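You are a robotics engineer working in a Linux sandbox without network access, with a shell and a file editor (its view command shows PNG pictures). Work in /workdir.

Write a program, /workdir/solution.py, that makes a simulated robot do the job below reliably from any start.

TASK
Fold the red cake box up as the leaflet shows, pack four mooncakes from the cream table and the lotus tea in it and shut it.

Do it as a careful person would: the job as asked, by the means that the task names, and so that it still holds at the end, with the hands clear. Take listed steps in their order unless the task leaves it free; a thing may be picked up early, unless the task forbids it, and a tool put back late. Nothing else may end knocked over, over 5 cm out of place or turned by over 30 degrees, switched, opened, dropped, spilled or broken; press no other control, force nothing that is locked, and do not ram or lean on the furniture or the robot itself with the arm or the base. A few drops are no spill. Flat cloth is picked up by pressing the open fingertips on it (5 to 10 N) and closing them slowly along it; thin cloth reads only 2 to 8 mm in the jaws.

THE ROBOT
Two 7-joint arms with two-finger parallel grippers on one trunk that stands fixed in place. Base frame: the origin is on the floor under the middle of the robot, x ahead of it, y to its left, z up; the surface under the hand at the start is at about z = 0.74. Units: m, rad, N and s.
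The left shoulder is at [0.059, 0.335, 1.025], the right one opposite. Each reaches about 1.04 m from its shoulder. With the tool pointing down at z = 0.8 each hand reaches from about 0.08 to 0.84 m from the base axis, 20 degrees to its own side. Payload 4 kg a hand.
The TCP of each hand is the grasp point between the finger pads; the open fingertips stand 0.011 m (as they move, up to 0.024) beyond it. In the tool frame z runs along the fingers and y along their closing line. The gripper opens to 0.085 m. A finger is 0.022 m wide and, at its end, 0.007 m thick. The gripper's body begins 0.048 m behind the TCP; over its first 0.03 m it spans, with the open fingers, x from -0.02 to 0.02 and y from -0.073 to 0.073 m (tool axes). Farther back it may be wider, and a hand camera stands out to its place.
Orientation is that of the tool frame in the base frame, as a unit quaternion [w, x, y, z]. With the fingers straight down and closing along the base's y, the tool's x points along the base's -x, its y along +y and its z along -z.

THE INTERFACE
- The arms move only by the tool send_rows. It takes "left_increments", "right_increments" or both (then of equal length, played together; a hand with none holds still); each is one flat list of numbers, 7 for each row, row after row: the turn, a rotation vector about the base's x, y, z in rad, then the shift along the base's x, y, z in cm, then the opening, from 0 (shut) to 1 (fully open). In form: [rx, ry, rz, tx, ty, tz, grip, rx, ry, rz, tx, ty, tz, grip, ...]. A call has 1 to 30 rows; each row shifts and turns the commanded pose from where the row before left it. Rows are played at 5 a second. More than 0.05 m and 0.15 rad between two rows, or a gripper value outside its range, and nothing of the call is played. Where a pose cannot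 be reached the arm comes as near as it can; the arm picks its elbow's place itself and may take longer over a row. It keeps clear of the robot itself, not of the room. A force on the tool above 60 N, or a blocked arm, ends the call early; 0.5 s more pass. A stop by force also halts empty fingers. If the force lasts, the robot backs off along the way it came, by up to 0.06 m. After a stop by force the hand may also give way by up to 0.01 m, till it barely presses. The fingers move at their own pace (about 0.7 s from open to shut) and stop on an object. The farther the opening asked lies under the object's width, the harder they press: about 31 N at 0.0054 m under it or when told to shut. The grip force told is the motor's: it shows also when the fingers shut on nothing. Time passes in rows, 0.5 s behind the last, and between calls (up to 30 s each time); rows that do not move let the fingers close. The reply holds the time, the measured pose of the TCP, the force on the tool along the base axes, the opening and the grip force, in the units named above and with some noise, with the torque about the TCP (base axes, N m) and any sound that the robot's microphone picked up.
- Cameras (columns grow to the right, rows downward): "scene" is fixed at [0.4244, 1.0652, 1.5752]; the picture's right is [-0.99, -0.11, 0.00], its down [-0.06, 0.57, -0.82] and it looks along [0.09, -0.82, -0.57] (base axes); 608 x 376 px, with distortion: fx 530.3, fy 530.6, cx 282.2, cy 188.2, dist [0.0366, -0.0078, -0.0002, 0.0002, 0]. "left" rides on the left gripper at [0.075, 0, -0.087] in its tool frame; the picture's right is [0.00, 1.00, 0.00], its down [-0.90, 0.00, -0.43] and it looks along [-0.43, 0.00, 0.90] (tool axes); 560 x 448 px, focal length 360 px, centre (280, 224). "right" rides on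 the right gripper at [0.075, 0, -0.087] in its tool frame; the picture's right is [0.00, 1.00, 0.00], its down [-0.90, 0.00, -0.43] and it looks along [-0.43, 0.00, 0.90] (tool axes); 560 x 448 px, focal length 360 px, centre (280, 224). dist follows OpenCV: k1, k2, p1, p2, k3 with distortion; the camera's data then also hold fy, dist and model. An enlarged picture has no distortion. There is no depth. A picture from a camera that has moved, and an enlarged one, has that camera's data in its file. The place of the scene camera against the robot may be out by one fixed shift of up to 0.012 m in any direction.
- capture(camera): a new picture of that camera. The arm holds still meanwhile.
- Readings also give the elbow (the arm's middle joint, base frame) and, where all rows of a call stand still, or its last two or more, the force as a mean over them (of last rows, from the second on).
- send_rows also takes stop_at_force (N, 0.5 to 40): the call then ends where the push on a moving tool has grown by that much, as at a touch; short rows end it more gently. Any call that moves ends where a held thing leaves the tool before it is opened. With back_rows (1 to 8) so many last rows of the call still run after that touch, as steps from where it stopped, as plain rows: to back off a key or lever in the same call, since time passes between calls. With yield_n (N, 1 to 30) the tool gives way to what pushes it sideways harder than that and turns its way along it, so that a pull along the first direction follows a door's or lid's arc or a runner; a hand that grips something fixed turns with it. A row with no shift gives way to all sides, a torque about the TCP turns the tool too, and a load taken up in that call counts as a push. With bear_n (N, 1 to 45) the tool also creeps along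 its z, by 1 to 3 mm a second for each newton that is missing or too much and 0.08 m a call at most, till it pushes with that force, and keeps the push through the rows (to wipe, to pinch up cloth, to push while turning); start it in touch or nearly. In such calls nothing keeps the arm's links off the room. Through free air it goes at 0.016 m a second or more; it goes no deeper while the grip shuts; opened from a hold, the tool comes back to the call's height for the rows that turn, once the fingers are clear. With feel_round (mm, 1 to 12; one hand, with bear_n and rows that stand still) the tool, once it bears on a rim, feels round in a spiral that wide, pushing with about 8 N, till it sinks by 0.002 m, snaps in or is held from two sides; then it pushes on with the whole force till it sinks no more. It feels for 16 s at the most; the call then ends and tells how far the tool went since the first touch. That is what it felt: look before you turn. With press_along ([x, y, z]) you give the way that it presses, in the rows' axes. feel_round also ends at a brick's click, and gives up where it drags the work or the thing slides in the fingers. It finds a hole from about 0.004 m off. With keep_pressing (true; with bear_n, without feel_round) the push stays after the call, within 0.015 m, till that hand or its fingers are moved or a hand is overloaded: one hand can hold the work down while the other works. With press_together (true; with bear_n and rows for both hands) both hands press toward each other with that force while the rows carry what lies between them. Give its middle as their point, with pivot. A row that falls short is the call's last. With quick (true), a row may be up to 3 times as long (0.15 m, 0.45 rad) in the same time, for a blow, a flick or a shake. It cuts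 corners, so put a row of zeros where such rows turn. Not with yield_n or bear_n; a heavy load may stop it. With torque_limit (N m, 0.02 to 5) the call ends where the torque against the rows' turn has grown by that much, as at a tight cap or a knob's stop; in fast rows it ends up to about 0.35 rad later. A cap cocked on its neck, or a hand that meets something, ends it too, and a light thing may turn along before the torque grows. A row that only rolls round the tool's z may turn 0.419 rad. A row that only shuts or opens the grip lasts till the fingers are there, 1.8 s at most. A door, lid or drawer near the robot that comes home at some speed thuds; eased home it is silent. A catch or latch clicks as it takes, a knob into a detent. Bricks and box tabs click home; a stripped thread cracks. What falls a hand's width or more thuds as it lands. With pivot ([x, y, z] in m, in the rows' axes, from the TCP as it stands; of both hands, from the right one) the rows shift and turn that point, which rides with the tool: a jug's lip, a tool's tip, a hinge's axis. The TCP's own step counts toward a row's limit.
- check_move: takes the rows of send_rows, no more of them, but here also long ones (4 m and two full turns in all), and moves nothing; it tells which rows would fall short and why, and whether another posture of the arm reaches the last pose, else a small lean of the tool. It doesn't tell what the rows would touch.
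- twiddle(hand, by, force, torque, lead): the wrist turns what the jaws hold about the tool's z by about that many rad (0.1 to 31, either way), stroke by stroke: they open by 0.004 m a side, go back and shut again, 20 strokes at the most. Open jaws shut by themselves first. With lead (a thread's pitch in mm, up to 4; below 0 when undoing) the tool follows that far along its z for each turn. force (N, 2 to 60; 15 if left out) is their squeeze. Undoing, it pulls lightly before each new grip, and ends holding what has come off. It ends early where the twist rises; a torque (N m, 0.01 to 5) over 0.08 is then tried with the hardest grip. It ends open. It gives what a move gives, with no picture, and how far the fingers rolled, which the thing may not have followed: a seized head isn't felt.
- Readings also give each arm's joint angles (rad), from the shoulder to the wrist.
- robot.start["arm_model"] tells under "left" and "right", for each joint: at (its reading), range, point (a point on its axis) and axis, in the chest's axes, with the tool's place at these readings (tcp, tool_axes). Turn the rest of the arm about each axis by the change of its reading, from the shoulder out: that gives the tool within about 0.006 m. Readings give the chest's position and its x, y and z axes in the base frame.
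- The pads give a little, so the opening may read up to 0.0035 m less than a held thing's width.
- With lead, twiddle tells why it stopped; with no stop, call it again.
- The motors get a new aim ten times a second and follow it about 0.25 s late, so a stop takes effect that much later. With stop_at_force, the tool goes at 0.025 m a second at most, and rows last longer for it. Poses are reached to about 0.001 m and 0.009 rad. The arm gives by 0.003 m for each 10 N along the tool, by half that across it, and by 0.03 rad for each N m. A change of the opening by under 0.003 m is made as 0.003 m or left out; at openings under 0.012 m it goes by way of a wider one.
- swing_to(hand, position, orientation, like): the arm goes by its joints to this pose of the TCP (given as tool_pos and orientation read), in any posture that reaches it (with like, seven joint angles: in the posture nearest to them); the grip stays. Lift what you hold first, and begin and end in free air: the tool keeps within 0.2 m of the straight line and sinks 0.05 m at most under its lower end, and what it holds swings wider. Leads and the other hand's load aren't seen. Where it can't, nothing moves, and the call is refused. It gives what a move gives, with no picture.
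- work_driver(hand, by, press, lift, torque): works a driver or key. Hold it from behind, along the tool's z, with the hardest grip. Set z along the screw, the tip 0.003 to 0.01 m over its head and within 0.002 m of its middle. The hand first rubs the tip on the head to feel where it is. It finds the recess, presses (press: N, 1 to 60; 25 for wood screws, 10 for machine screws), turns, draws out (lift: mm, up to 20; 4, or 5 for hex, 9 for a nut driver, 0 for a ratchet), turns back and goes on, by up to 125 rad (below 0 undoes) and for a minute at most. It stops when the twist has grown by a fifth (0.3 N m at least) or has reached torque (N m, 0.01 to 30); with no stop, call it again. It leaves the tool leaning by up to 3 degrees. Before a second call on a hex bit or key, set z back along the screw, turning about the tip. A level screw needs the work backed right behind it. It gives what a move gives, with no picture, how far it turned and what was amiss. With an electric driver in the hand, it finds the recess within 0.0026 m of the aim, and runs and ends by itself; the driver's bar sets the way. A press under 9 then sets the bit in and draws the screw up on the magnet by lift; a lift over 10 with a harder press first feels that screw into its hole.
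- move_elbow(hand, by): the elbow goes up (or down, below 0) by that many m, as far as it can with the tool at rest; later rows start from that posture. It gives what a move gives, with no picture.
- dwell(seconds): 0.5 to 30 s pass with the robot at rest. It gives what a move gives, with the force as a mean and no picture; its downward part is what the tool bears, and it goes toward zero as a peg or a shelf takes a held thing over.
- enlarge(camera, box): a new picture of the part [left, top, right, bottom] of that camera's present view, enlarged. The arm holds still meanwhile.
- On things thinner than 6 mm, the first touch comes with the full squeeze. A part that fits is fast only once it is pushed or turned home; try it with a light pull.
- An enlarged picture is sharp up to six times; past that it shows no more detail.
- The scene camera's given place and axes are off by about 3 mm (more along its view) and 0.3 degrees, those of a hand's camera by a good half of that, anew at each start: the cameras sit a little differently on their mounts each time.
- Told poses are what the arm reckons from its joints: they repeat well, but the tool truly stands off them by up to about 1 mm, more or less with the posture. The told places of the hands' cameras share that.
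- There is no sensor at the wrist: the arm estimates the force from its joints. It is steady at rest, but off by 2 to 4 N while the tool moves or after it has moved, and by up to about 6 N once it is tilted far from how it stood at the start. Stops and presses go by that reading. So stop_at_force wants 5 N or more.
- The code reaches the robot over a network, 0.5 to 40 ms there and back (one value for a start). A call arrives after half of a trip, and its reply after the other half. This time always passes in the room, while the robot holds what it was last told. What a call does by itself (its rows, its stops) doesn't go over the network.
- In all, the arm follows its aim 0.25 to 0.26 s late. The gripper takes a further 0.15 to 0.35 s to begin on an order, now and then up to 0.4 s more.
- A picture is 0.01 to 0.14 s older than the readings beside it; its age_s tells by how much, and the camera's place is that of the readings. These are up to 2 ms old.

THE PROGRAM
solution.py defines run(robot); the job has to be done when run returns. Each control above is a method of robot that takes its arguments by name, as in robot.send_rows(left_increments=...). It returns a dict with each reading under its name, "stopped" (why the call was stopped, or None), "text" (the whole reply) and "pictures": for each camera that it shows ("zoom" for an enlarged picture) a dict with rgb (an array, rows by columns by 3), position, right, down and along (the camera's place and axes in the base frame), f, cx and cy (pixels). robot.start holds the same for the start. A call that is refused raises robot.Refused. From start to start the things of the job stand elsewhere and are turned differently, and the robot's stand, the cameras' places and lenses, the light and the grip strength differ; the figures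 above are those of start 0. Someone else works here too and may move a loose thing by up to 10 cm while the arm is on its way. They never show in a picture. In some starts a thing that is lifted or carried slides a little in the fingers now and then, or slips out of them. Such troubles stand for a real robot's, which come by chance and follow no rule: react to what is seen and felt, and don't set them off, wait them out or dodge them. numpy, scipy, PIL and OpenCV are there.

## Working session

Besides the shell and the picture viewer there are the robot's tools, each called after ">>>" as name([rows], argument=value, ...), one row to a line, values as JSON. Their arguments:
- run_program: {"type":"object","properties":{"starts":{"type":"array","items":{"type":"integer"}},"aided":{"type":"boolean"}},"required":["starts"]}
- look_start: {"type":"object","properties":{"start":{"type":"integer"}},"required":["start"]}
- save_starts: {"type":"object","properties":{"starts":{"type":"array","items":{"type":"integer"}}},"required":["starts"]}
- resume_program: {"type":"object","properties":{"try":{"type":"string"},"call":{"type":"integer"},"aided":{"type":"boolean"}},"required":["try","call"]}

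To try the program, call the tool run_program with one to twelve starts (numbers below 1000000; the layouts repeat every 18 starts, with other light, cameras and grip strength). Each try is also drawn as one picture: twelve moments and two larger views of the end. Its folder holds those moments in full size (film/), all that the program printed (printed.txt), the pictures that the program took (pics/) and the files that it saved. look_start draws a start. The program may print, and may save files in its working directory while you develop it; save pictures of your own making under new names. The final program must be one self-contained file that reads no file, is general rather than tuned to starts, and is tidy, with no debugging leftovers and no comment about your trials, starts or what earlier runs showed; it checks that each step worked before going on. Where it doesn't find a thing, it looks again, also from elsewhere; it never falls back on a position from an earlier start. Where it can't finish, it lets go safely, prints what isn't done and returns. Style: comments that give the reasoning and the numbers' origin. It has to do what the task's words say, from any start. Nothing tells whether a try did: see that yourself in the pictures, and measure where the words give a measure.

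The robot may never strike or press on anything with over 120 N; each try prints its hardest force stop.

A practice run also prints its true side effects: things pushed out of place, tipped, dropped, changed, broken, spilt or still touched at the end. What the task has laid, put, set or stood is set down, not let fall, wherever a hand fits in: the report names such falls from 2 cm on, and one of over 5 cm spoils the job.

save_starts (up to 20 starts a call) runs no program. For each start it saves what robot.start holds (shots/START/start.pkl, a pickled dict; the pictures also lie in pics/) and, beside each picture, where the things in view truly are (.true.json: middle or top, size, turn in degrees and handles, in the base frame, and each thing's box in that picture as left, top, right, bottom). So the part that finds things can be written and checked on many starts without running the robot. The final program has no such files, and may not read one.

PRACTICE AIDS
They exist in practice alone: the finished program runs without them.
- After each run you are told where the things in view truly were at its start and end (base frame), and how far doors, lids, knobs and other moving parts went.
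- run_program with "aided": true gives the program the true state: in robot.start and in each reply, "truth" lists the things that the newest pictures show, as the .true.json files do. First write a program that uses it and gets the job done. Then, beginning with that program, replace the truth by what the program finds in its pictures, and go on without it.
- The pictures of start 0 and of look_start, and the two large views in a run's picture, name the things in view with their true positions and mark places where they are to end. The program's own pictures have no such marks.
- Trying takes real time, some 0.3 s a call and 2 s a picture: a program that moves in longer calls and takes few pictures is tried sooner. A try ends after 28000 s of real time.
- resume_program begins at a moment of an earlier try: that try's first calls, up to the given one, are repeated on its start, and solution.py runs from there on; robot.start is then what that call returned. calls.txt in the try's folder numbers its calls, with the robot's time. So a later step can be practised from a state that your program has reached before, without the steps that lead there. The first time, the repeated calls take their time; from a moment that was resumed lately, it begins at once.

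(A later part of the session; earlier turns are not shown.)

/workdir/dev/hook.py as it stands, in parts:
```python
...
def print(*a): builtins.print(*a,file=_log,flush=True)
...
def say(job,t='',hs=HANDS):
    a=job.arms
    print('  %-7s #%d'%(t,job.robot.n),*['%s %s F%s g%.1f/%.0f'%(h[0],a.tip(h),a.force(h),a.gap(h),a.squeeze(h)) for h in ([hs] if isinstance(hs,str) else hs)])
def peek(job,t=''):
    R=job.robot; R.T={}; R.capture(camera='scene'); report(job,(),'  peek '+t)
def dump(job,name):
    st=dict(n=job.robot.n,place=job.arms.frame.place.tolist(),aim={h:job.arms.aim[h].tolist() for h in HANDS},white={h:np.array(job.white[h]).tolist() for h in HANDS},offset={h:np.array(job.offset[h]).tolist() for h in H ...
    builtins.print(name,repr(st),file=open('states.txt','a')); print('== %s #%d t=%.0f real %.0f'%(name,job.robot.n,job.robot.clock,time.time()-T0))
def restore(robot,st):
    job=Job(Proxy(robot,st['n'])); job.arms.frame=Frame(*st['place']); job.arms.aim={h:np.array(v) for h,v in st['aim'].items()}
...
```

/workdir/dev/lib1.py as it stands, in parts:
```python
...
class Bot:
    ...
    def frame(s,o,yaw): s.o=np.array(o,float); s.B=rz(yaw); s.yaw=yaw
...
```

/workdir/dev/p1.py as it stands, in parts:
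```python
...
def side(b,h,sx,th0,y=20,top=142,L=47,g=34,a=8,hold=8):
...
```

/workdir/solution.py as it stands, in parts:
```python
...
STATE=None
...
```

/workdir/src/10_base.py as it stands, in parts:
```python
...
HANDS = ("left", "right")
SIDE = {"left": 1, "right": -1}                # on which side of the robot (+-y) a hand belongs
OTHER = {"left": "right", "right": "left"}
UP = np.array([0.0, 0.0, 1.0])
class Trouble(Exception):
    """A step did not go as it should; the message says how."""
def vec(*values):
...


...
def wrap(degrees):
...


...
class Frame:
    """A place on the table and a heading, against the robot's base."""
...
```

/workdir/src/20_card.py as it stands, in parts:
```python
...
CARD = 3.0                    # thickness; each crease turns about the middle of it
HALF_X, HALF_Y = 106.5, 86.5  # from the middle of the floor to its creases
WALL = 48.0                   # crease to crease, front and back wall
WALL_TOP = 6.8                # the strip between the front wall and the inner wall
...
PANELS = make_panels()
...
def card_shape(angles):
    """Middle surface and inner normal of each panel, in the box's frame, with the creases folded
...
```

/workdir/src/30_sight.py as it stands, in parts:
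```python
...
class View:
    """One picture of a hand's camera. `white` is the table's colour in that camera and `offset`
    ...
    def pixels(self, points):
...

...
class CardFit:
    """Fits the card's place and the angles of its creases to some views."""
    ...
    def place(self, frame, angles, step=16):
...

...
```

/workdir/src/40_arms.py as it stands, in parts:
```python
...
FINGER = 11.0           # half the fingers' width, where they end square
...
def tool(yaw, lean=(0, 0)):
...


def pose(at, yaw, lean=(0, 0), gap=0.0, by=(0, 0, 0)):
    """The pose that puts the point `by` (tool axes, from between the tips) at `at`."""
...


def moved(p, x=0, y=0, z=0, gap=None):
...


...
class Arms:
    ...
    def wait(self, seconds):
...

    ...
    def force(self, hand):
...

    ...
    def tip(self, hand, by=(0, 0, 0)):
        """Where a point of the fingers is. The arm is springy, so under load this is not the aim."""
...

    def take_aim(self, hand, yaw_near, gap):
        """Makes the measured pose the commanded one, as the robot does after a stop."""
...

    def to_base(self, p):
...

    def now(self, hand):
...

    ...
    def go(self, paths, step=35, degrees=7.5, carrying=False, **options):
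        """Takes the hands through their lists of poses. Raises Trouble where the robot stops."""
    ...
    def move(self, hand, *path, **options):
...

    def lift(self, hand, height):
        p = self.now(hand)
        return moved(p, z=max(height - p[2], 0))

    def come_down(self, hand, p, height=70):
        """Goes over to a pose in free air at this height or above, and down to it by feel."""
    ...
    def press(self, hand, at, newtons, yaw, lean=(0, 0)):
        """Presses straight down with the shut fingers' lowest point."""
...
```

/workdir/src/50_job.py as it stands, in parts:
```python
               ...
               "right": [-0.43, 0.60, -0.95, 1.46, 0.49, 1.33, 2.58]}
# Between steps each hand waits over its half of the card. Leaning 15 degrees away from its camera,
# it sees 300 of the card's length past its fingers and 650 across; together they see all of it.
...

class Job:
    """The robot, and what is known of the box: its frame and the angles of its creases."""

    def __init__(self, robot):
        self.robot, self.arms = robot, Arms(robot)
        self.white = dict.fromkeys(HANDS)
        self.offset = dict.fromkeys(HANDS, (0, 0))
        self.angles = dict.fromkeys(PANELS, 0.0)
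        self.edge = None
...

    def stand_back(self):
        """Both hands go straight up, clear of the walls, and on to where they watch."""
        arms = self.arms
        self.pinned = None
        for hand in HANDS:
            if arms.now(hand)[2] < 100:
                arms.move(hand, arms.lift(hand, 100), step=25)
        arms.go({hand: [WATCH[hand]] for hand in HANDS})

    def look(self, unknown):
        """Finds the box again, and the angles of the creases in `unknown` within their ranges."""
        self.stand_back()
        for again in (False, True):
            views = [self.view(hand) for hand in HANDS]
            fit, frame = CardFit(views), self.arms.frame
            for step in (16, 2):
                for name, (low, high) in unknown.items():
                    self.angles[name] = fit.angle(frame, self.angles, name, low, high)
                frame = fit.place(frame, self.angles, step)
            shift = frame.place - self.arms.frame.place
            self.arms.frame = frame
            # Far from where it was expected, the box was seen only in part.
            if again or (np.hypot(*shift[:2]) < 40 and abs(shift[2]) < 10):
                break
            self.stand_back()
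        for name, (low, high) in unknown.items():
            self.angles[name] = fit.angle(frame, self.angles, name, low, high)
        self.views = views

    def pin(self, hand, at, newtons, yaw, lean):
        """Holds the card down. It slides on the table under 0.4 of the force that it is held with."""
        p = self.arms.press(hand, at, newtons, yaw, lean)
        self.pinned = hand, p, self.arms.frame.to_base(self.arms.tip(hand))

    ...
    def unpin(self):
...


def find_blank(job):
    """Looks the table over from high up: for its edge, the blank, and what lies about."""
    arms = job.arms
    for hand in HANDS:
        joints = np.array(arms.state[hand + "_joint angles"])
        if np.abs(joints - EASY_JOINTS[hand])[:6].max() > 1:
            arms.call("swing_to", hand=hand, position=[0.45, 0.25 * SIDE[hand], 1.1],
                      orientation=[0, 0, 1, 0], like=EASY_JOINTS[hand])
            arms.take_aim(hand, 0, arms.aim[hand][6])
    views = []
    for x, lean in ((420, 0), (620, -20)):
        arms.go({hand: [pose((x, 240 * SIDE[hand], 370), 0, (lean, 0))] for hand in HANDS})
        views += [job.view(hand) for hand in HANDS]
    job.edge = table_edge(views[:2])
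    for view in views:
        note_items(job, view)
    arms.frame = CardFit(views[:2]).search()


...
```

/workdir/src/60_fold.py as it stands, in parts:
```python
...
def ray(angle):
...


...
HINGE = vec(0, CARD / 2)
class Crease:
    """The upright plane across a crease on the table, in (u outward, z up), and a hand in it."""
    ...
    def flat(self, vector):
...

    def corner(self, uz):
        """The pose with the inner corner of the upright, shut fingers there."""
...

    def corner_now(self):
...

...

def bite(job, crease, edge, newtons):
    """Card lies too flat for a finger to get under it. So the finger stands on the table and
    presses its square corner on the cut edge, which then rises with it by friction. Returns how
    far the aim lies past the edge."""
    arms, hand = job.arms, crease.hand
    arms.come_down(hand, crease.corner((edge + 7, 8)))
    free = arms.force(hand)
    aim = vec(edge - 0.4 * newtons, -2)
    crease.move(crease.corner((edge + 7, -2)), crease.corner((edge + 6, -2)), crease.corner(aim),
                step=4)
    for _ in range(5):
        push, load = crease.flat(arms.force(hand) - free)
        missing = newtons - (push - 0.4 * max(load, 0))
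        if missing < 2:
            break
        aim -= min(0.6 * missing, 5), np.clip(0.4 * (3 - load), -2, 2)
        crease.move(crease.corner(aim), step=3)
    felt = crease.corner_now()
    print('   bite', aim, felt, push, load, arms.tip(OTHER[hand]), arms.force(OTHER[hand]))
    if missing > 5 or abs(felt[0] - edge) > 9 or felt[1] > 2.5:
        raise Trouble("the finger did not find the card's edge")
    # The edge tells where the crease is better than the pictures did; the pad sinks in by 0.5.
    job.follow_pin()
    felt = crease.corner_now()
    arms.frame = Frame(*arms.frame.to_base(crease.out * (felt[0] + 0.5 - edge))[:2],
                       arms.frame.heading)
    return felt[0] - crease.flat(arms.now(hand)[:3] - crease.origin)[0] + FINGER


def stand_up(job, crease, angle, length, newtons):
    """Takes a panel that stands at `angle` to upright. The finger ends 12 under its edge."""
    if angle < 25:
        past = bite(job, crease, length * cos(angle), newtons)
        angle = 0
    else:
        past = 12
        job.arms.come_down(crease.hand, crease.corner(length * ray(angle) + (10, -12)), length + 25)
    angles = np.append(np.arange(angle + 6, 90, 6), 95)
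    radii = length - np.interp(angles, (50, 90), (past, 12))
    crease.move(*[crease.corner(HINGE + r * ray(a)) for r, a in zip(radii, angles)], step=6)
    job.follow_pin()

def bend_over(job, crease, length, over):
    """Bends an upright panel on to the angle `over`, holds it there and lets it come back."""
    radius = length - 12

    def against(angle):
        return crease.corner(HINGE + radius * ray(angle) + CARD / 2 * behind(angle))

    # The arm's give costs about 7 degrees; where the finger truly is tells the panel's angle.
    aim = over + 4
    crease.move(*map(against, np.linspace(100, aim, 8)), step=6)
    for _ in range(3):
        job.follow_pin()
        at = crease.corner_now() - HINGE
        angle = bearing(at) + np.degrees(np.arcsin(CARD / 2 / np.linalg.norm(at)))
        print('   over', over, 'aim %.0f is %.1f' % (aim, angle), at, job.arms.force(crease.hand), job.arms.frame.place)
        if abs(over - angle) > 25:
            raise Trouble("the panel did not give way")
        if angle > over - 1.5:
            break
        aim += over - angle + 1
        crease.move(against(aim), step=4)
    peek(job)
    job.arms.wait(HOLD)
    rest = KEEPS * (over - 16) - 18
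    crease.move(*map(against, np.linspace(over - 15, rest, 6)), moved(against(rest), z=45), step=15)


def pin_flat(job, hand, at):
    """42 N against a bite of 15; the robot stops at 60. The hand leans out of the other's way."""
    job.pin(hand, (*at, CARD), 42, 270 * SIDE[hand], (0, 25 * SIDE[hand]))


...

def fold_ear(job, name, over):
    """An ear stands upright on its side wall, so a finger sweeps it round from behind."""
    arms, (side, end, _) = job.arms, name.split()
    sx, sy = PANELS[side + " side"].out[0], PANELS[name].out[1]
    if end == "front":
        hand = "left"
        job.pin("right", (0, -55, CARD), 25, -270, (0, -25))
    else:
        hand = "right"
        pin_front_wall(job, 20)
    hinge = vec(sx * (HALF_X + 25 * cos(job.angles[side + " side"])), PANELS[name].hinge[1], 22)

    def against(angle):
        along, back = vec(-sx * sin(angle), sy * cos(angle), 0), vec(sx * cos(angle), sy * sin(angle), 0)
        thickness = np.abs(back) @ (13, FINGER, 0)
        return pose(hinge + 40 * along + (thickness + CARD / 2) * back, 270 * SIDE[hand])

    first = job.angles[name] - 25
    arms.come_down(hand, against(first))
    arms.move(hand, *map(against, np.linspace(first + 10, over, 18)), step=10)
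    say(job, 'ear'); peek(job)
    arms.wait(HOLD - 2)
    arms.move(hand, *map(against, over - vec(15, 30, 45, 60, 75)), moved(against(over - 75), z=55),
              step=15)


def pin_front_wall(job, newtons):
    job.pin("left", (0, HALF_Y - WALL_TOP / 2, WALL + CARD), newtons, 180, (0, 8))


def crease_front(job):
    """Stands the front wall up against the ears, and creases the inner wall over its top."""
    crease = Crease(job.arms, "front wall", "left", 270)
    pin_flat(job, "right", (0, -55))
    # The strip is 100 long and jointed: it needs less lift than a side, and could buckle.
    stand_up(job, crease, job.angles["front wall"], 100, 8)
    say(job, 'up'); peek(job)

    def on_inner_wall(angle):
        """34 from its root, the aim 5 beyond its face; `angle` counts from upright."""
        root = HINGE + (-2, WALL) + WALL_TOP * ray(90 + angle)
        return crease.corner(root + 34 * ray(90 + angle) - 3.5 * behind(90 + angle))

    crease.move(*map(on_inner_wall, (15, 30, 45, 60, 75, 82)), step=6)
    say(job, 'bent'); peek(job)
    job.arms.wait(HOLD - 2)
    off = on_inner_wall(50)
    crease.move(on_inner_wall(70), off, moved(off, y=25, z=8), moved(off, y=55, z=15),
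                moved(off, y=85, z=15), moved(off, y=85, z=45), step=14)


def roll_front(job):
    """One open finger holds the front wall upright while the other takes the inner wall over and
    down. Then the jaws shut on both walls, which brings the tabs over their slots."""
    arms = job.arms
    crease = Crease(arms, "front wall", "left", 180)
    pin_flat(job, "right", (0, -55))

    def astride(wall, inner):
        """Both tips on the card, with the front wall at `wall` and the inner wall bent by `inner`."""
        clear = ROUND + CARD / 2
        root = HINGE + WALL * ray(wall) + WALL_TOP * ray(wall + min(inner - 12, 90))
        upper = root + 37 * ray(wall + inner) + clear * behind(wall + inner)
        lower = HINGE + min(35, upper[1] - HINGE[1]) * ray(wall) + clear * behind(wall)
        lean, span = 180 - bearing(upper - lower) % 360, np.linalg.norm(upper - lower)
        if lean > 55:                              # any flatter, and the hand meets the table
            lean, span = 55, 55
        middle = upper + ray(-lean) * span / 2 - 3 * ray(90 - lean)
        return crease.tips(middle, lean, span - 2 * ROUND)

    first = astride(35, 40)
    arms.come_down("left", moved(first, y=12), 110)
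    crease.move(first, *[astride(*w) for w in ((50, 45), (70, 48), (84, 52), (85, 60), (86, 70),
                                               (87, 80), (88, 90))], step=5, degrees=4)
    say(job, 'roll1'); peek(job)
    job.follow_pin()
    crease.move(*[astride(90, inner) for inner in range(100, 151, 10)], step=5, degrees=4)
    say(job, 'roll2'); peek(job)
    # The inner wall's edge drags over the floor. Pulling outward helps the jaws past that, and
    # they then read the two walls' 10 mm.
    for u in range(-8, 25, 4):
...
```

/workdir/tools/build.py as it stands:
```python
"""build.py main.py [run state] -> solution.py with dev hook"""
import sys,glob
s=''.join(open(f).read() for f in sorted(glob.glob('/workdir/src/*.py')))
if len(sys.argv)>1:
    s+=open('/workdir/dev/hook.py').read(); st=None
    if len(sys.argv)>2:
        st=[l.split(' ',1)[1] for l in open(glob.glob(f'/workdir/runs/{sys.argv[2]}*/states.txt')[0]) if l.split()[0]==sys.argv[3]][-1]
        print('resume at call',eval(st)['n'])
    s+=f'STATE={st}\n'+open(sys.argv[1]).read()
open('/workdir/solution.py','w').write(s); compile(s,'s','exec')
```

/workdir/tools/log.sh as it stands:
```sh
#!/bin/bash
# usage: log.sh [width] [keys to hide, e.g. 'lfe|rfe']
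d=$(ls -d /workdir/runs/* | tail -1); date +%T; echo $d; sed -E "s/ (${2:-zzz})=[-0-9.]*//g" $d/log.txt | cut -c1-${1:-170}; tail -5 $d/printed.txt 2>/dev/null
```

View /workdir/view/a.png

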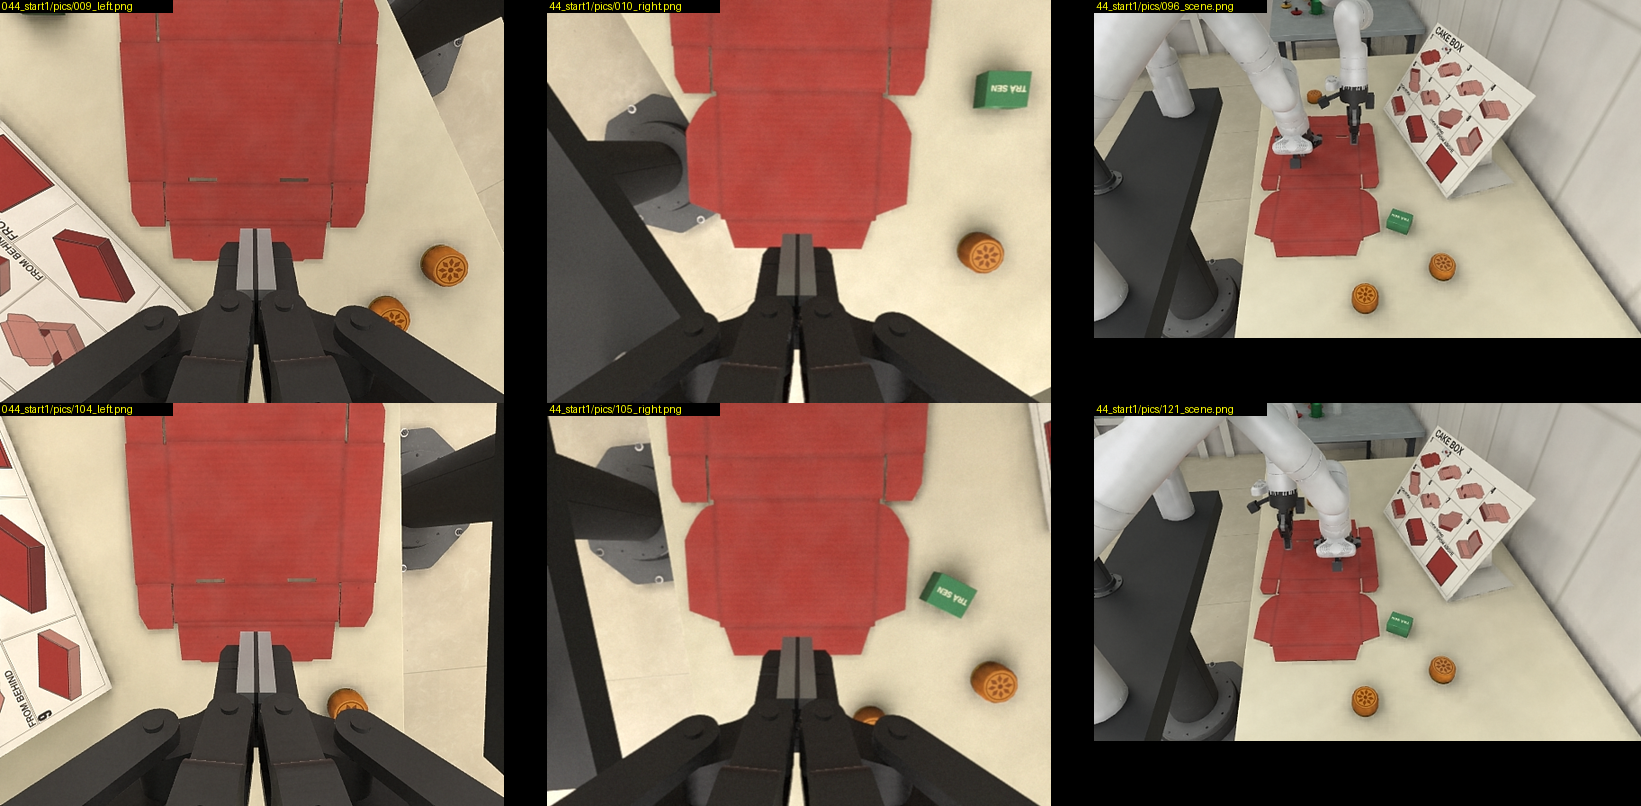

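```bash
cd /workdir; cat > dev/m2.py <<'E'
def run(robot):
    job=restore(robot,STATE); arms=job.arms
    def trial(name,lean,H,rise):
        out=PANELS[name].out
        c=Crease(arms,name,'left',0,(0,15),(0,lean))
        past=bite(job,c,47,H); f=arms.force('left'); a0=c.flat(arms.now('left')[:3]-c.origin)-(FINGER,c.sag); print('past',past,a0)
        for du,z in rise:
            c.move(c.corner((a0[0]-du,z)),step=3); print('  cmd',du,z,c.corner_now(),'F',c.flat(arms.force('left')),'pin',arms.tip('right')[0].round(1))
        peek(job)
        c.move(c.corner((45,10)),c.corner((56,4)),c.corner((56,60)),step=15)
    pin_flat(job,'right',(50,-12))
    trial('near side',15,15,[(0,2),(0,5),(0,8),(1,11),(2,14),(4,17),(7,20),(10,23)])
    job.unpin(); pin_flat(job,'right',(-50,-12))
    trial('far side',0,15,[(0,2),(0,5),(0,8),(1,11),(2,14),(4,17),(7,20),(10,23)])
    job.unpin(); peek(job)
    for N in (9,):
        for hand, y in (("left", 50), ("right", -230)):
            arms.press(hand, (0, y, CARD), N, 90 * SIDE[hand], (0, 12 * SIDE[hand]))
        say(job,'down'); held={h:arms.now(h) for h in HANDS}
        for d in (5,10,20,30):
            arms.go({h:[moved(held[h],x=-d)] for h in HANDS},step=10); say(job,'d%d'%d); peek(job)
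E
python3 tools/build.py dev/m2.py 044 laid
```

```text
resume at call 65
```

>>> resume_program(try="044_start1", call=65, aided=true)

```text
start 1: the program crashed; ended at 137 s after 30 calls; force stops 1, the hardest at 66 N; side effects: cake box is still touched; picture: runs/045_start1/film.png
truly, at the start (base frame, m): red cake box middle [0.528, 0.014, 0.741], turned 149.0 degrees; mooncake middle [0.499, 0.341, 0.753], turned -63.0 degrees; red cake box inside top [0.528, 0.013, 0.743], turned 149.0 degrees; mooncake middle [0.562, -0.398, 0.753], turned -17.0 degrees; mooncake middle [0.403, 0.312, 0.753], turned -74.0 degrees; mooncake middle [0.728, -0.348, 0.753], turned 50.0 degrees; lotus tea middle [0.668, -0.224, 0.754], turned 149.0 degrees; red cake box left lid wing middle [0.52, -0.236, 0.741], turned to 0.0 degrees (shut 90.0, open 0.0); red cake box lid middle [0.418, -0.171, 0.741], turned to 0.0 degrees (shut 90.0, open 0.0); red cake box right front ear middle [0.474, 0.178, 0.741], turned to -0.0 degrees (shut 90.0, open 0.0); red cake box left back ear middle [0.584, -0.147, 0.741], turned to 0.0 degrees (shut 90.0, open 0.0); red cake box lid flap middle [0.366, -0.258, 0.741], turned to 0.0 degrees (shut 90.0, open 0.0); red cake box wall top middle [0.599, 0.133, 0.741], turned to -0.0 degrees (shut 90.0, open 0.0); red cake box inner wall middle [0.613, 0.156, 0.741], turned to -0.0 degrees (shut 90.0, open 0.0); red cake box front wall middle [0.585, 0.11, 0.741], turned to -0.0 degrees (shut 90.0, open 0.0); red cake box back wall middle [0.472, -0.081, 0.741], turned to -0.0 degrees (shut 90.0, open 0.0)
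truly, at the end (base frame, m): red cake box middle [0.58, 0.033, 0.741], turned 172.0 degrees; mooncake middle [0.499, 0.341, 0.753], turned -63.0 degrees; red cake box inside top [0.58, 0.031, 0.743], turned 172.0 degrees; mooncake middle [0.562, -0.398, 0.753], turned -17.0 degrees; mooncake middle [0.403, 0.312, 0.753], turned -74.0 degrees; mooncake middle [0.728, -0.348, 0.753], turned 50.0 degrees; lotus tea middle [0.719, -0.23, 0.754], turned 171.0 degrees; red cake box right side middle [0.451, 0.051, 0.744], turned to 5.5 degrees (shut 90.0, open 0.0); red cake box back wall middle [0.564, -0.077, 0.741], turned to 0.0 degrees (shut 90.0, open 0.0); red cake box right back ear middle [0.435, -0.058, 0.744], turned to 0.0 degrees (shut 90.0, open 0.0); red cake box front wall middle [0.596, 0.142, 0.742], turned to 0.0 degrees (shut 90.0, open 0.0); red cake box right front ear middle [0.467, 0.163, 0.744], turned to 0.0 degrees (shut 90.0, open 0.0); red cake box wall top middle [0.6, 0.17, 0.742], turned to -0.0 degrees (shut 90.0, open 0.0); red cake box left side middle [0.709, 0.014, 0.742], turned to 0.1 degrees (shut 90.0, open 0.0); red cake box inner wall middle [0.604, 0.196, 0.742], turned to 0.0 degrees (shut 90.0, open 0.0); red cake box left back ear middle [0.693, -0.095, 0.742], turned to 0.1 degrees (shut 90.0, open 0.0)
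truly, parts that move: red cake box left lid wing turns from 90 (shut) to 0 (open) degrees: 0 at the start, 0 to 0.1 on the way, 0.1 at the end; red cake box lid turns from 90 (shut) to 0 (open) degrees: 0 at the start, 0 to 0 on the way, 0 at the end; red cake box right front ear turns from 90 (shut) to 0 (open) degrees: -0 at the start, -0 to -0 on the way, 0 at the end; red cake box left back ear turns from 90 (shut) to 0 (open) degrees: 0 at the start, 0 to 0.1 on the way, 0.1 at the end; red cake box lid flap turns from 90 (shut) to 0 (open) degrees: 0 at the start, 0 to 0 on the way, 0 at the end; red cake box wall top turns from 90 (shut) to 0 (open) degrees: -0 at the start, -0 to -0 on the way, -0 at the end; red cake box inner wall turns from 90 (shut) to 0 (open) degrees: -0 at the start, -0 to -0 on the way, 0 at the end; red cake box front wall turns from 90 (shut) to 0 (open) degrees: -0 at the start, -0 to -0 on the way, 0 at the end
Traceback (most recent call last):
  File "solution.py", line 1030, in run
    trial('far side',0,15,[(0,2),(0,5),(0,8),(1,11),(2,14),(4,17),(7,20),(10,23)])
    ~~~~~^^^^^^^^^^^^^^^^^^^^^^^^^^^^^^^^^^^^^^^^^^^^^^^^^^^^^^^^^^^^^^^^^^^^^^^^^
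  File "solution.py", line 1022, in trial
    past=bite(job,c,47,H); f=arms.force('left'); a0=c.flat(arms.now('left')[:3]-c.origin)-(FINGER,c.sag); print('past',past,a0)
  File "solution.py", line 791, in bite
    arms.come_down(hand, crease.corner((edge + 7, 8)))
    ~~~~~~~~~~~~~~^^^^^^^^^^^^^^^^^^^^^^^^^^^^^^^^^^^^
  File "solution.py", line 525, in come_down
    self.move(hand, self.lift(hand, height), above)
    ~~~~~~~~~^^^^^^^^^^^^^^^^^^^^^^^^^^^^^^^^^^^^^^
  File "solution.py", line 516, in move
    self.go({hand: list(path)}, **options)
    ~~~~~~~^^^^^^^^^^^^^^^^^^^^^^^^^^^^^^^
  File "solution.py", line 509, in go
    raise Trouble(why or "a pose was out of reach")
<run_path>.Trouble: stopped in row 9 (left hand): the force on the tool passed its limit at 66 N (the readings are from after the stop) (hand on the other arm); the commanded pose is now the measured one
```

```bash
cd /workdir; tools/log.sh 200
```

```text
01:22:45
/workdir/runs/045_start1
   bite [35.1 -0.6] [45.  -0.6] 16.07380166997169 5.2 [52.2 -3.3  7.1] [-1.5 -0.9 39.5]
past 8.551382010730407 [36.6 -0.6]
  cmd 0 2 [46.2 -0. ] F [16.3  0.2] pin 51.1
  cmd 0 5 [45.8  2.5] F [14.5 -0.6] pin 51.3
  cmd 0 8 [45.4  5.9] F [13.3 -1.3] pin 51.4
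  cmd 1 11 [44.6  8.3] F [13.3 -2.6] pin 51.8
  cmd 2 14 [43.6 11. ] F [14.7 -2.9] pin 52.0
  cmd 4 17 [42.4 14.6] F [16.  -1.9] pin 52.1
  cmd 7 20 [40.9 18.1] F [17.1  0.6] pin 52.4
  cmd 10 23 [25.1 23. ] F [1.1 2.5] pin 53.5
  peek  #86 t=123 p1 [506.   50.4  -5.5] err[-4.   0.4  0.5] (ns 6)
   !! #95 t=136.8 ['stopped in row 9 (left hand): the force on the tool passed its limit at 66 N (the readings are from after the stop) (hand on the other arm); the commanded pose is now the measured 
    self.go({hand: list(path)}, **options)
    ~~~~~~~^^^^^^^^^^^^^^^^^^^^^^^^^^^^^^^
  File "solution.py", line 509, in go
    raise Trouble(why or "a pose was out of reach")
<run_path>.Trouble: stopped in row 9 (left hand): the force on the tool passed its limit at 66 N (the readings are from after the stop) (hand on the other arm); the commanded pose is now the measured one
```

```bash
cd /workdir; python3 - <<'E'
import re
p='src/40_arms.py'; s=open(p).read()
a=s.index('    def lift(self, hand, height):'); 
s=s[:a]+'''    def travel(self, goals):
        """Through free air, in long rows, to one pose for each hand."""
        self.go({hand: [p] for hand, p in goals.items()}, step=50, degrees=20, quick=True)
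        # Increments add up, so an error that a stop left behind would stay. Here it is taken out.
        off = [hand for hand, p in goals.items() if np.linalg.norm(self.tip(hand) - p[:3]) > 1.5]
        if off:
            print('   off', [(h, self.tip(h) - goals[h][:3]) for h in off])
            self.wait(0.5)
            print('   off', [(h, self.tip(h) - goals[h][:3]) for h in off])
            for hand in off:
                self.take_aim(hand, self.aim[hand][3], goals[hand][6])
            self.go({hand: [goals[hand]] for hand in off})

    def lower(self, hand, p):
        """Down to a pose that should be in free air; meeting something on the way is Trouble."""
        self.move(hand, p, stop_at_force=10)

    def press(self, hand, p, newtons):
        """From above the pose `p`, where the fingers touch, presses straight down."""
        self.lower(hand, moved(p, z=6))
        free = self.force(hand)
        aim = moved(p, z=-0.45 * newtons)
        self.move(hand, p, aim, step=5)
        # The arm gives about 0.65 mm per N, and pushes sideways as it does; both are corrected.
        for _ in range(4):
            missing = UP * newtons - (self.force(hand) - free)
            if np.abs(missing).max() < 3.5:
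                break
            aim = moved(aim, *np.clip(-missing * (0.4, 0.4, 0.65), -12, 12))
            self.move(hand, aim, step=6)


def fingertip(at, yaw, lean=(0, 0)):
    """The pose with the shut fingers' lowest point at `at`."""
    slope = tool(yaw, lean)[2, 0]
    return pose(at, yaw, lean, by=(-FINGER * np.sign(slope) * (abs(slope) > 0.1), 0, 0))


'''
open(p,'w').write(s)

p='src/50_job.py'; s=open(p).read()
a=s.index('# Between steps each'); b=s.index('class Job')
s=s[:a]+'''# Between steps each hand waits over its half of the card, its camera outward. From there it sees
# 330 of the card's length past its fingers and 650 across, so together they see all of it.
WATCH = {"left": pose((0, 95, 295), 270), "right": pose((0, -255, 295), -270)}


'''+s[b:]
a=s.index('    def stand_back'); b=s.index('    def look(')
s=s[:a]+'''    def stand_back(self):
        """Both hands go straight up, clear of the walls, and on to where they watch."""
        arms = self.arms
        paths = {hand: [arms.now(hand)] for hand in HANDS}
        if self.pinned:
            # Its aim lies deep and to one side. Lifted from there it would drag the card along.
            hand, before = self.pinned
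            paths[hand][0][:3] = arms.tip(hand) + 2 * UP
            self.pinned = None
        if min(path[0][2] for path in paths.values()) < 70:
            arms.go({hand: [p, moved(p, z=max(75 - p[2], 0))] for hand, (p,) in paths.items()})
        arms.travel(WATCH)

'''+s[b:]
a=s.index('    def pin(self'); b=s.index('def find_blank')
s=s[:a]+'''    def begin(self, hand, ready, pin, newtons):
        """Brings a hand to the pose `ready`, and the other to hold the card down at `pin`. The card
        slides on the table under 0.4 of the force that it is held with."""
        arms, other = self.arms, OTHER[hand]
        arms.travel({hand: ready, other: moved(pin, z=30)})
        self.pinned = other, arms.frame.to_base(pin[:3])
        arms.press(other, pin, newtons)
        self.pinned = other, arms.frame.to_base(arms.tip(other))

    def follow_pin(self):
        """The pinning finger goes along with the card, and so tells how far that has slid."""
        hand, before = self.pinned
        now = self.arms.frame.to_base(self.arms.tip(hand))
        self.arms.frame = Frame(*self.arms.frame.place + np.r_[(now - before)[:2], 0])
        self.pinned = hand, now


'''+s[b:]
open(p,'w').write(s)

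p='src/60_fold.py'; s=open(p).read()
a=s.index('def bite('); b=s.index('def bend_over')
s=s[:a]+'''def bite(job, crease, edge, newtons):
    """The finger stands on the table and presses its square corner on the card's cut edge. Returns
    how far the aim lies past the edge."""
    arms, hand = job.arms, crease.hand
    free = arms.force(hand)
    aim = vec(edge - 0.55 * newtons, -2)
    crease.move(crease.corner((edge + 7, -2)), crease.corner((edge + 6, -2)), crease.corner(aim),
                step=5)
    for _ in range(5):
        push, load = crease.flat(arms.force(hand) - free)
        missing = newtons - (push - 0.4 * max(load, 0))
        if missing < 2:
            break
        aim -= min(0.7 * missing, 6), np.clip(0.4 * (3 - load), -2, 2)
        crease.move(crease.corner(aim), step=3)
    job.follow_pin()
    felt = crease.corner_now()
    print('   bite', aim, felt, vec(push, load), arms.tip(OTHER[hand]), arms.force(OTHER[hand]))
    if missing > 5 or abs(felt[0] - edge) > 9 or felt[1] > 2.5:
        raise Trouble("the finger did not find the card's edge")
    # The edge tells where the crease is better than the pictures did; the pad sinks in by 0.5.
    arms.frame = Frame(*arms.frame.to_base(crease.out * (felt[0] + 0.5 - edge))[:2],
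                       arms.frame.heading)
    return edge - crease.flat(arms.now(hand)[:3] - crease.origin)[0] + FINGER


def beside_edge(crease, angle, length):
    """Where the finger waits to come down beside a panel's edge."""
    return crease.corner(length * ray(angle) + (8, 30))


def stand_up(job, crease, angle, length, newtons):
    """Takes a panel that stands at `angle` to upright. The finger ends 12 under its edge."""
    def arc(past, angles):
        radii = length - np.interp(angles, (50, 90), (past, 12))
        return [crease.corner(HINGE + r * ray(a)) for r, a in zip(radii, angles)]

    past, edge = 12, length * ray(angle)
    job.arms.lower(crease.hand, crease.corner((edge[0] + 8, max(edge[1] - 12, 6))))
    if edge[1] < 8:
        # Card lies too flat for a finger to get under it, but its edge rises with the finger by
        # friction. It slips off the tip at some 20 degrees and stays a little raised; then a second
        # bite takes it well above the tip.
        past = bite(job, crease, edge[0], newtons)
        crease.move(*arc(past, np.arange(4, 29, 4)), step=4)
        say(job, 'first', crease.hand); peek(job)
        off = length * ray(22)
        crease.move(crease.corner((length + 8, off[1])), crease.corner((length + 8, 6)), step=12)
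        peek(job)
    if edge[1] < 16:
        past, angle = bite(job, crease, edge[0], newtons), 0
    crease.move(*arc(past, np.append(np.arange(angle + 6, 90, 6), 95)), step=7)
    job.follow_pin()


'''+s[b:]
a=s.index('def pin_flat'); b=s.index('def fold_ear')
s=s[:a]+'''def on_flat(hand, x, y):
    """Where a hand pins flat card, leaning out of the other's way."""
    return fingertip((x, y, CARD), 270 * SIDE[hand], (0, 25 * SIDE[hand]))


FIRM = 42                     # N on the pin against a bite of 15; the robot stops at 60


def fold_panel(job, name, over):
    """A side wall, a wing or the flap. The working hand's camera faces the robot, so that it
    stays clear of the leaflet."""
    out, length, angle = PANELS[name].out, PANELS[name].length, job.angles[name]
    if name.endswith("side"):
        crease = Crease(job.arms, name, "left", 0, (0, 15), (0, 15))
        pin = on_flat("right", -50 * out[0], -12)
    elif name.endswith("wing"):
        crease = Crease(job.arms, name, "right", 0, (0, -225), (0, -10))
        pin = on_flat("left", -50 * out[0], -200)
    else:
        crease = Crease(job.arms, name, "right", -270)
        pin = on_flat("left", 0, -200)
    job.begin(crease.hand, beside_edge(crease, angle, length), pin, FIRM)
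    stand_up(job, crease, angle, length, 15)
    bend_over(job, crease, length, over)


'''+s[b:]
s=s.replace('''        hand = "left"
        job.pin("right", (0, -55, CARD), 25, -270, (0, -25))
    else:
        hand = "right"
        pin_front_wall(job, 20)
''','''        hand, pin = "left", on_flat("right", 0, -55)
    else:
        hand, pin = "right", ON_FRONT_WALL
''').replace('''    arms.come_down(hand, against(first))
''','''    job.begin(hand, moved(against(first), z=45), pin, 22)
    arms.lower(hand, against(first))
''').replace('''def pin_front_wall(job, newtons):
    job.pin("left", (0, HALF_Y - WALL_TOP / 2, WALL + CARD), newtons, 180, (0, 8))


''','').replace('FIRM = 42 ','ON_FRONT_WALL = fingertip((0, HALF_Y - WALL_TOP / 2, WALL + CARD), 180, (0, 8))\nFIRM = 42 ')
s=s.replace('''    pin_flat(job, "right", (0, -55))
    # The strip is 100 long and jointed: it needs less lift than a side, and could buckle.
    stand_up(job, crease, job.angles["front wall"], 100, 8)''','''    angle = job.angles["front wall"]
    job.begin("left", beside_edge(crease, angle, 100), on_flat("right", 0, -55), FIRM)
    # The strip is 100 long and jointed: it needs less lift than a side, and could buckle.
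    stand_up(job, crease, angle, 100, 12)''').replace('''    crease = Crease(arms, "front wall", "left", 180)
    pin_flat(job, "right", (0, -55))
''','''    crease = Crease(arms, "front wall", "left", 180)
''').replace('''    arms.come_down("left", moved(first, y=12), 110)
''','''    job.begin("left", moved(first, y=25, z=75), on_flat("right", 0, -55), FIRM)
    crease.move(moved(first, y=12), step=25)
''')
open(p,'w').write(s)
E
cat > dev/m2.py <<'E'
def run(robot):
    job=restore(robot,STATE); arms=job.arms
    try:
        held={h:fingertip((0,y,CARD),270*SIDE[h],(0,8*SIDE[h])) for h,y in(('left',50),('right',-230))}
        arms.travel({h:moved(p,z=30) for h,p in held.items()})
        for h in HANDS: arms.press(h,held[h],9)
        say(job,'down'); held={h:arms.now(h) for h in HANDS}
        for d in (5,10,20,30):
            arms.go({h:[moved(held[h],x=-d)] for h in HANDS},step=10); say(job,'d%d'%d); peek(job)
        job.look({})
        for n in ('far side','near side'):
            fold_panel(job,n,141); job.look({n:(-5,130)})
        dump(job,'sides')
    except Trouble as e:
        print('TROUBLE',e); say(job); peek(job)
E
python3 tools/build.py dev/m2.py 044 laid
```

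```text
resume at call 65
```

>>> resume_program(try="044_start1", call=65, aided=true)

```text
start 1: the program ran to its end; ended at 195 s after 67 calls; force stops 0; side effects: none; picture: runs/046_start1/film.png
truly, at the start (base frame, m): red cake box middle [0.528, 0.014, 0.741], turned 149.0 degrees; mooncake middle [0.499, 0.341, 0.753], turned -63.0 degrees; red cake box inside top [0.528, 0.013, 0.743], turned 149.0 degrees; mooncake middle [0.562, -0.398, 0.753], turned -17.0 degrees; mooncake middle [0.403, 0.312, 0.753], turned -74.0 degrees; mooncake middle [0.728, -0.348, 0.753], turned 50.0 degrees; lotus tea middle [0.668, -0.224, 0.754], turned 149.0 degrees; red cake box left lid wing middle [0.52, -0.236, 0.741], turned to 0.0 degrees (shut 90.0, open 0.0); red cake box lid middle [0.418, -0.171, 0.741], turned to 0.0 degrees (shut 90.0, open 0.0); red cake box right front ear middle [0.474, 0.178, 0.741], turned to -0.0 degrees (shut 90.0, open 0.0); red cake box left back ear middle [0.584, -0.147, 0.741], turned to 0.0 degrees (shut 90.0, open 0.0); red cake box lid flap middle [0.366, -0.258, 0.741], turned to 0.0 degrees (shut 90.0, open 0.0); red cake box wall top middle [0.599, 0.133, 0.741], turned to -0.0 degrees (shut 90.0, open 0.0); red cake box inner wall middle [0.613, 0.156, 0.741], turned to -0.0 degrees (shut 90.0, open 0.0); red cake box front wall middle [0.585, 0.11, 0.741], turned to -0.0 degrees (shut 90.0, open 0.0); red cake box back wall middle [0.472, -0.081, 0.741], turned to -0.0 degrees (shut 90.0, open 0.0)
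truly, at the end (base frame, m): red cake box middle [0.479, 0.052, 0.742], turned 175.0 degrees; mooncake middle [0.499, 0.341, 0.753], turned -63.0 degrees; red cake box inside top [0.479, 0.05, 0.743], turned 175.0 degrees; mooncake middle [0.562, -0.398, 0.753], turned -17.0 degrees; mooncake middle [0.728, -0.348, 0.753], turned 50.0 degrees; lotus tea middle [0.668, -0.224, 0.754], turned 149.0 degrees; red cake box left front ear middle [0.599, 0.154, 0.765], turned to -0.7 degrees (shut 90.0, open 0.0); red cake box front wall middle [0.489, 0.162, 0.742], turned to 0.0 degrees (shut 90.0, open 0.0); red cake box lid middle [0.46, -0.164, 0.741], turned to 0.0 degrees (shut 90.0, open 0.0); red cake box wall top middle [0.491, 0.19, 0.742], turned to -0.0 degrees (shut 90.0, open 0.0); red cake box lid flap middle [0.451, -0.264, 0.742], turned to 0.0 degrees (shut 90.0, open 0.0); red cake box inner wall middle [0.493, 0.216, 0.742], turned to -0.0 degrees (shut 90.0, open 0.0); red cake box left side middle [0.589, 0.042, 0.765], turned to 81.2 degrees (shut 90.0, open 0.0); red cake box right lid wing middle [0.34, -0.156, 0.742], turned to 0.1 degrees (shut 90.0, open 0.0); red cake box right front ear middle [0.359, 0.175, 0.742], turned to 0.0 degrees (shut 90.0, open 0.0); red cake box left lid wing middle [0.58, -0.177, 0.742], turned to 0.1 degrees (shut 90.0, open 0.0)
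truly, parts that move: red cake box left lid wing turns from 90 (shut) to 0 (open) degrees: 0 at the start, 0 to 0.1 on the way, 0.1 at the end; red cake box lid turns from 90 (shut) to 0 (open) degrees: 0 at the start, 0 to 0 on the way, 0 at the end; red cake box right front ear turns from 90 (shut) to 0 (open) degrees: -0 at the start, -0 to -0 on the way, 0 at the end; red cake box left back ear turns from 90 (shut) to 0 (open) degrees: 0 at the start, -7.4 to 0 on the way, -0.7 at the end; red cake box lid flap turns from 90 (shut) to 0 (open) degrees: 0 at the start, 0 to 0 on the way, 0 at the end; red cake box wall top turns from 90 (shut) to 0 (open) degrees: -0 at the start, -0 to -0 on the way, -0 at the end; red cake box inner wall turns from 90 (shut) to 0 (open) degrees: -0 at the start, -0 to -0 on the way, -0 at the end; red cake box front wall turns from 90 (shut) to 0 (open) degrees: -0 at the start, -0 to -0 on the way, 0 at the end
```

```bash
cd /workdir; tools/log.sh 200
```

```text
01:27:58
/workdir/runs/046_start1
   off [('left', array([ 1.2,  1.2, -0.7])), ('right', array([ 1.5, -1.4, -0.5]))]
   off [('left', array([ 1.1,  1.1, -0.5])), ('right', array([ 1.4, -1.3, -0.1]))]
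  down    #72 l [ 0.4 39.   3.9] F[-1.1  1.7  7.5] g0.0/28 r [  -0.1 -218.5    3.9] F[-2.6 -0.7  9.8] g0.0/29
  d5      #73 l [-3.  39.5  4.2] F[2.1 2.1 4.4] g0.0/28 r [  -2.2 -218.7    4. ] F[2.7 0.2 8.4] g0.0/28
  peek  #74 t=103 p1 [504.5  50.5  -5.5] err[0.5 0.5 0.5]
  d10     #75 l [-7.9 39.5  4.2] F[1.4 0.9 5.8] g0.0/28 r [  -6.9 -218.7    3.9] F[3.2 0.2 7.4] g0.0/29
  peek  #76 t=104 p2 [504.5  50.5  -5.5] err[4.5 0.5 0.5]
  d20     #77 l [-18.   39.3   3.9] F[2.  1.3 5. ] g0.0/28 r [ -16.8 -219.     4.1] F[2.5 0.  7.2] g0.0/28
  peek  #78 t=105 p3 [504.5  50.5  -5.5] err[13.5 -0.5  0.5]
  d30     #79 l [-28.2  39.5   4. ] F[2.  2.1 9.2] g0.0/28 r [ -27.1 -219.     4.1] F[ 1.9 -1.4  8. ] g0.0/27
  peek  #80 t=106 p4 [504.5  50.5  -5.5] err[22.5 -1.5  0.5]
look #84 t=109 p6 [478.8  53.2  -5.7] err[-3.2  1.2  0.3]
   off [('left', array([0.9, 1. , 1.1]))]
   off [('left', array([0.7, 0.9, 0.7]))]
   bite [38.8 -2. ] [50.7  1.1] [16.4 -1.9] [-50.3  -1.3   6.9] [-4.2 -1.2 41.8]
  first   #94 l [148.4  14.6  19.2] F[-0.9  2.2  0.9] g0.0/29
  peek  #95 t=128 p7 [481.8  53.4  -5.7] err[ 1.8  0.4 -0.7] (fs 5)
  peek  #97 t=129 p8 [481.8  53.4  -5.7] err[ 1.8  0.4 -0.7] (fs 5)
   bite [38.8 -2. ] [46.4  0.1] [13.9  0.7] [-54.5  -1.3   7. ] [-4.7 -0.9 42. ]
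   over 141 aim 145 is 137.9 [-25.3  24.9] [3.6 0.4 8.3] [481.3  53.7  -5.7]
   over 141 aim 149 is 139.8 [-26.1  24.1] [ 3.2  0.  11. ] [481.3  53.7  -5.7]
  peek  #102 t=137 p9 [481.3  53.7  -5.7] err[ 1.3  0.7 -0.7] (fs 137)
look #108 t=153 p11 [478.   54.2  -5. ] err[-1.   2.2  0. ] fs=78/81
   bite [38.8 -2. ] [54.1 -1.5] [23.2  5.5] [49.7 -1.   7.3] [-1.4 -2.4 39.5]
  first   #116 l [-145.2   15.6   16.6] F[-2.3  2.1  1. ] g0.0/29
  peek  #117 t=167 p12 [470.5  54.8  -5. ] err[-9.5  1.8  0. ]
  peek  #119 t=169 p13 [470.5  54.8  -5. ] err[-9.5  1.8  0. ]
   bite [35.  -1.4] [46.5 -1.5] [16.8  5.1] [57.3 -1.   7.3] [-1.4 -2.2 39.7]
   over 141 aim 145 is 145.8 [-27.   20.1] [-1.6  1.9  1.7] [470.6  55.   -5. ]
  peek  #124 t=177 p14 [470.6  55.   -5. ] err[-9.4  2.   0. ]
   off [('left', array([-1.4,  0.3, -0.6]))]
   off [('left', array([-1.3,  0.4, -0.7]))]
look #132 t=195 p16 [477.1  53.5  -4.9] err[-1.9  1.5  0.1] ns=1/?
== sides #132 t=195 real 208
```

```bash
cd /workdir; cat > tools/ana.py <<'E'
import sys,glob,json,time,pickle,os
sys.path.insert(0,'/workdir/tools'); from util import load
exec(''.join(open(f).read() for f in sorted(glob.glob('/workdir/src/[1-5]*.py'))))
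np.set_printoptions(precision=1,suppress=True,linewidth=200)
def looks(run):
    d=glob.glob(f'/workdir/runs/{run}*')[0]; fs=sorted(glob.glob(d+'/pics/*.png'),key=lambda f:int(os.path.basename(f).split('_')[0]))
    fs=[f for f in fs if not os.path.basename(f).startswith('000')]
    for l in open(d+'/looks.txt'):
        L=eval(l); pair=fs[L['pics']-2:L['pics']]
        if len(pair)==2 and pair[0].endswith('left.png') and pair[1].endswith('right.png'):
            L['files']=pair; L['tp']=vec(L['box'][0][0]*1000,L['box'][0][1]*1000,wrap(L['box'][1]-180))
            L['tang']={**L['angles'],**{k:v for k,v in L['true'].items() if v is not None}}
            yield L
def views(L,off=True): return [View(load(f),np.array(L['white'][h],float),L['offset'][h] if off else (0,0)) for f,h in zip(L['files'],HANDS)]
def overlay(v,f,frame,angles,scale=2):
    im=cv2.resize(load(f)['rgb'][...,::-1],None,fx=scale,fy=scale,interpolation=cv2.INTER_CUBIC).copy()
    for n,(P,nn) in card_shape(angles).items():
        P=frame.to_base(P); nn=frame.axes@nn; P=P+nn*1.5*np.sign(nn@(v.eye-P[0]))
        cv2.polylines(im,[np.int32(np.round(((v.pixels(P)+.5)*scale-.5)*16))],True,(0,255,0),1,cv2.LINE_AA,4)
    return im
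E
cat > /tmp/t4.py <<'E'
exec(open('/workdir/tools/ana.py').read())
for r in ('044','046'):
  for L in list(looks(r))[:6]:
    V=views(L,False); print(L['n'],L['tp'],*[CardFit([v]).place(Frame(*L['tp']),L['tang'],4).place-L['tp'] for v in V],[round(v.f) for v in V],[v.centre for v in V])
L=list(looks('046'))[1]; V=views(L); fr=CardFit(V).place(Frame(*L['tp']),L['tang'],4)
cv2.imwrite('/workdir/view/a.png',np.hstack([overlay(v,f,fr,L['tang'],1.75) for v,f in zip(V,L['files'])]))
E
python3 /tmp/t4.py
```

```text
9 [528.  14. -31.] [-4.  -0.2  0.7] [-1.5  1.   0.1] [360, 360] [array([279.5, 223.5]), array([279.5, 223.5])]
26 [511.  45. -11.] [-4.  -2.8 -0.1] [-1.2  0.  -0.3] [360, 360] [array([279.5, 223.5]), array([279.5, 223.5])]
39 [508.  48.  -7.] [-2.8 -1.   0.7] [-1.  1.  0.] [360, 360] [array([279.5, 223.5]), array([279.5, 223.5])]
56 [506.  49.  -6.] [-3.5 -1.8  0.3] [-1.   0.   0.3] [360, 360] [array([279.5, 223.5]), array([279.5, 223.5])]
65 [506.  49.  -6.] [-4.  -1.5  0.2] [-1.5  1.2  0.3] [360, 360] [array([279.5, 223.5]), array([279.5, 223.5])]
85 [502.  46.  -5.] [-3.8 -1.  -0.1] [-1.5  1.  -0.2] [360, 360] [array([279.5, 223.5]), array([279.5, 223.5])]
95 [480.  53.  -5.] [ 1.2  3.5 -0.5] [-0.8  0.8 -0.6] [360, 360] [array([279.5, 223.5]), array([279.5, 223.5])]
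117 [480.  53.  -5.] [0.  4.8 0.1] [-1.   1.5  0.1] [360, 360] [array([279.5, 223.5]), array([279.5, 223.5])]
```

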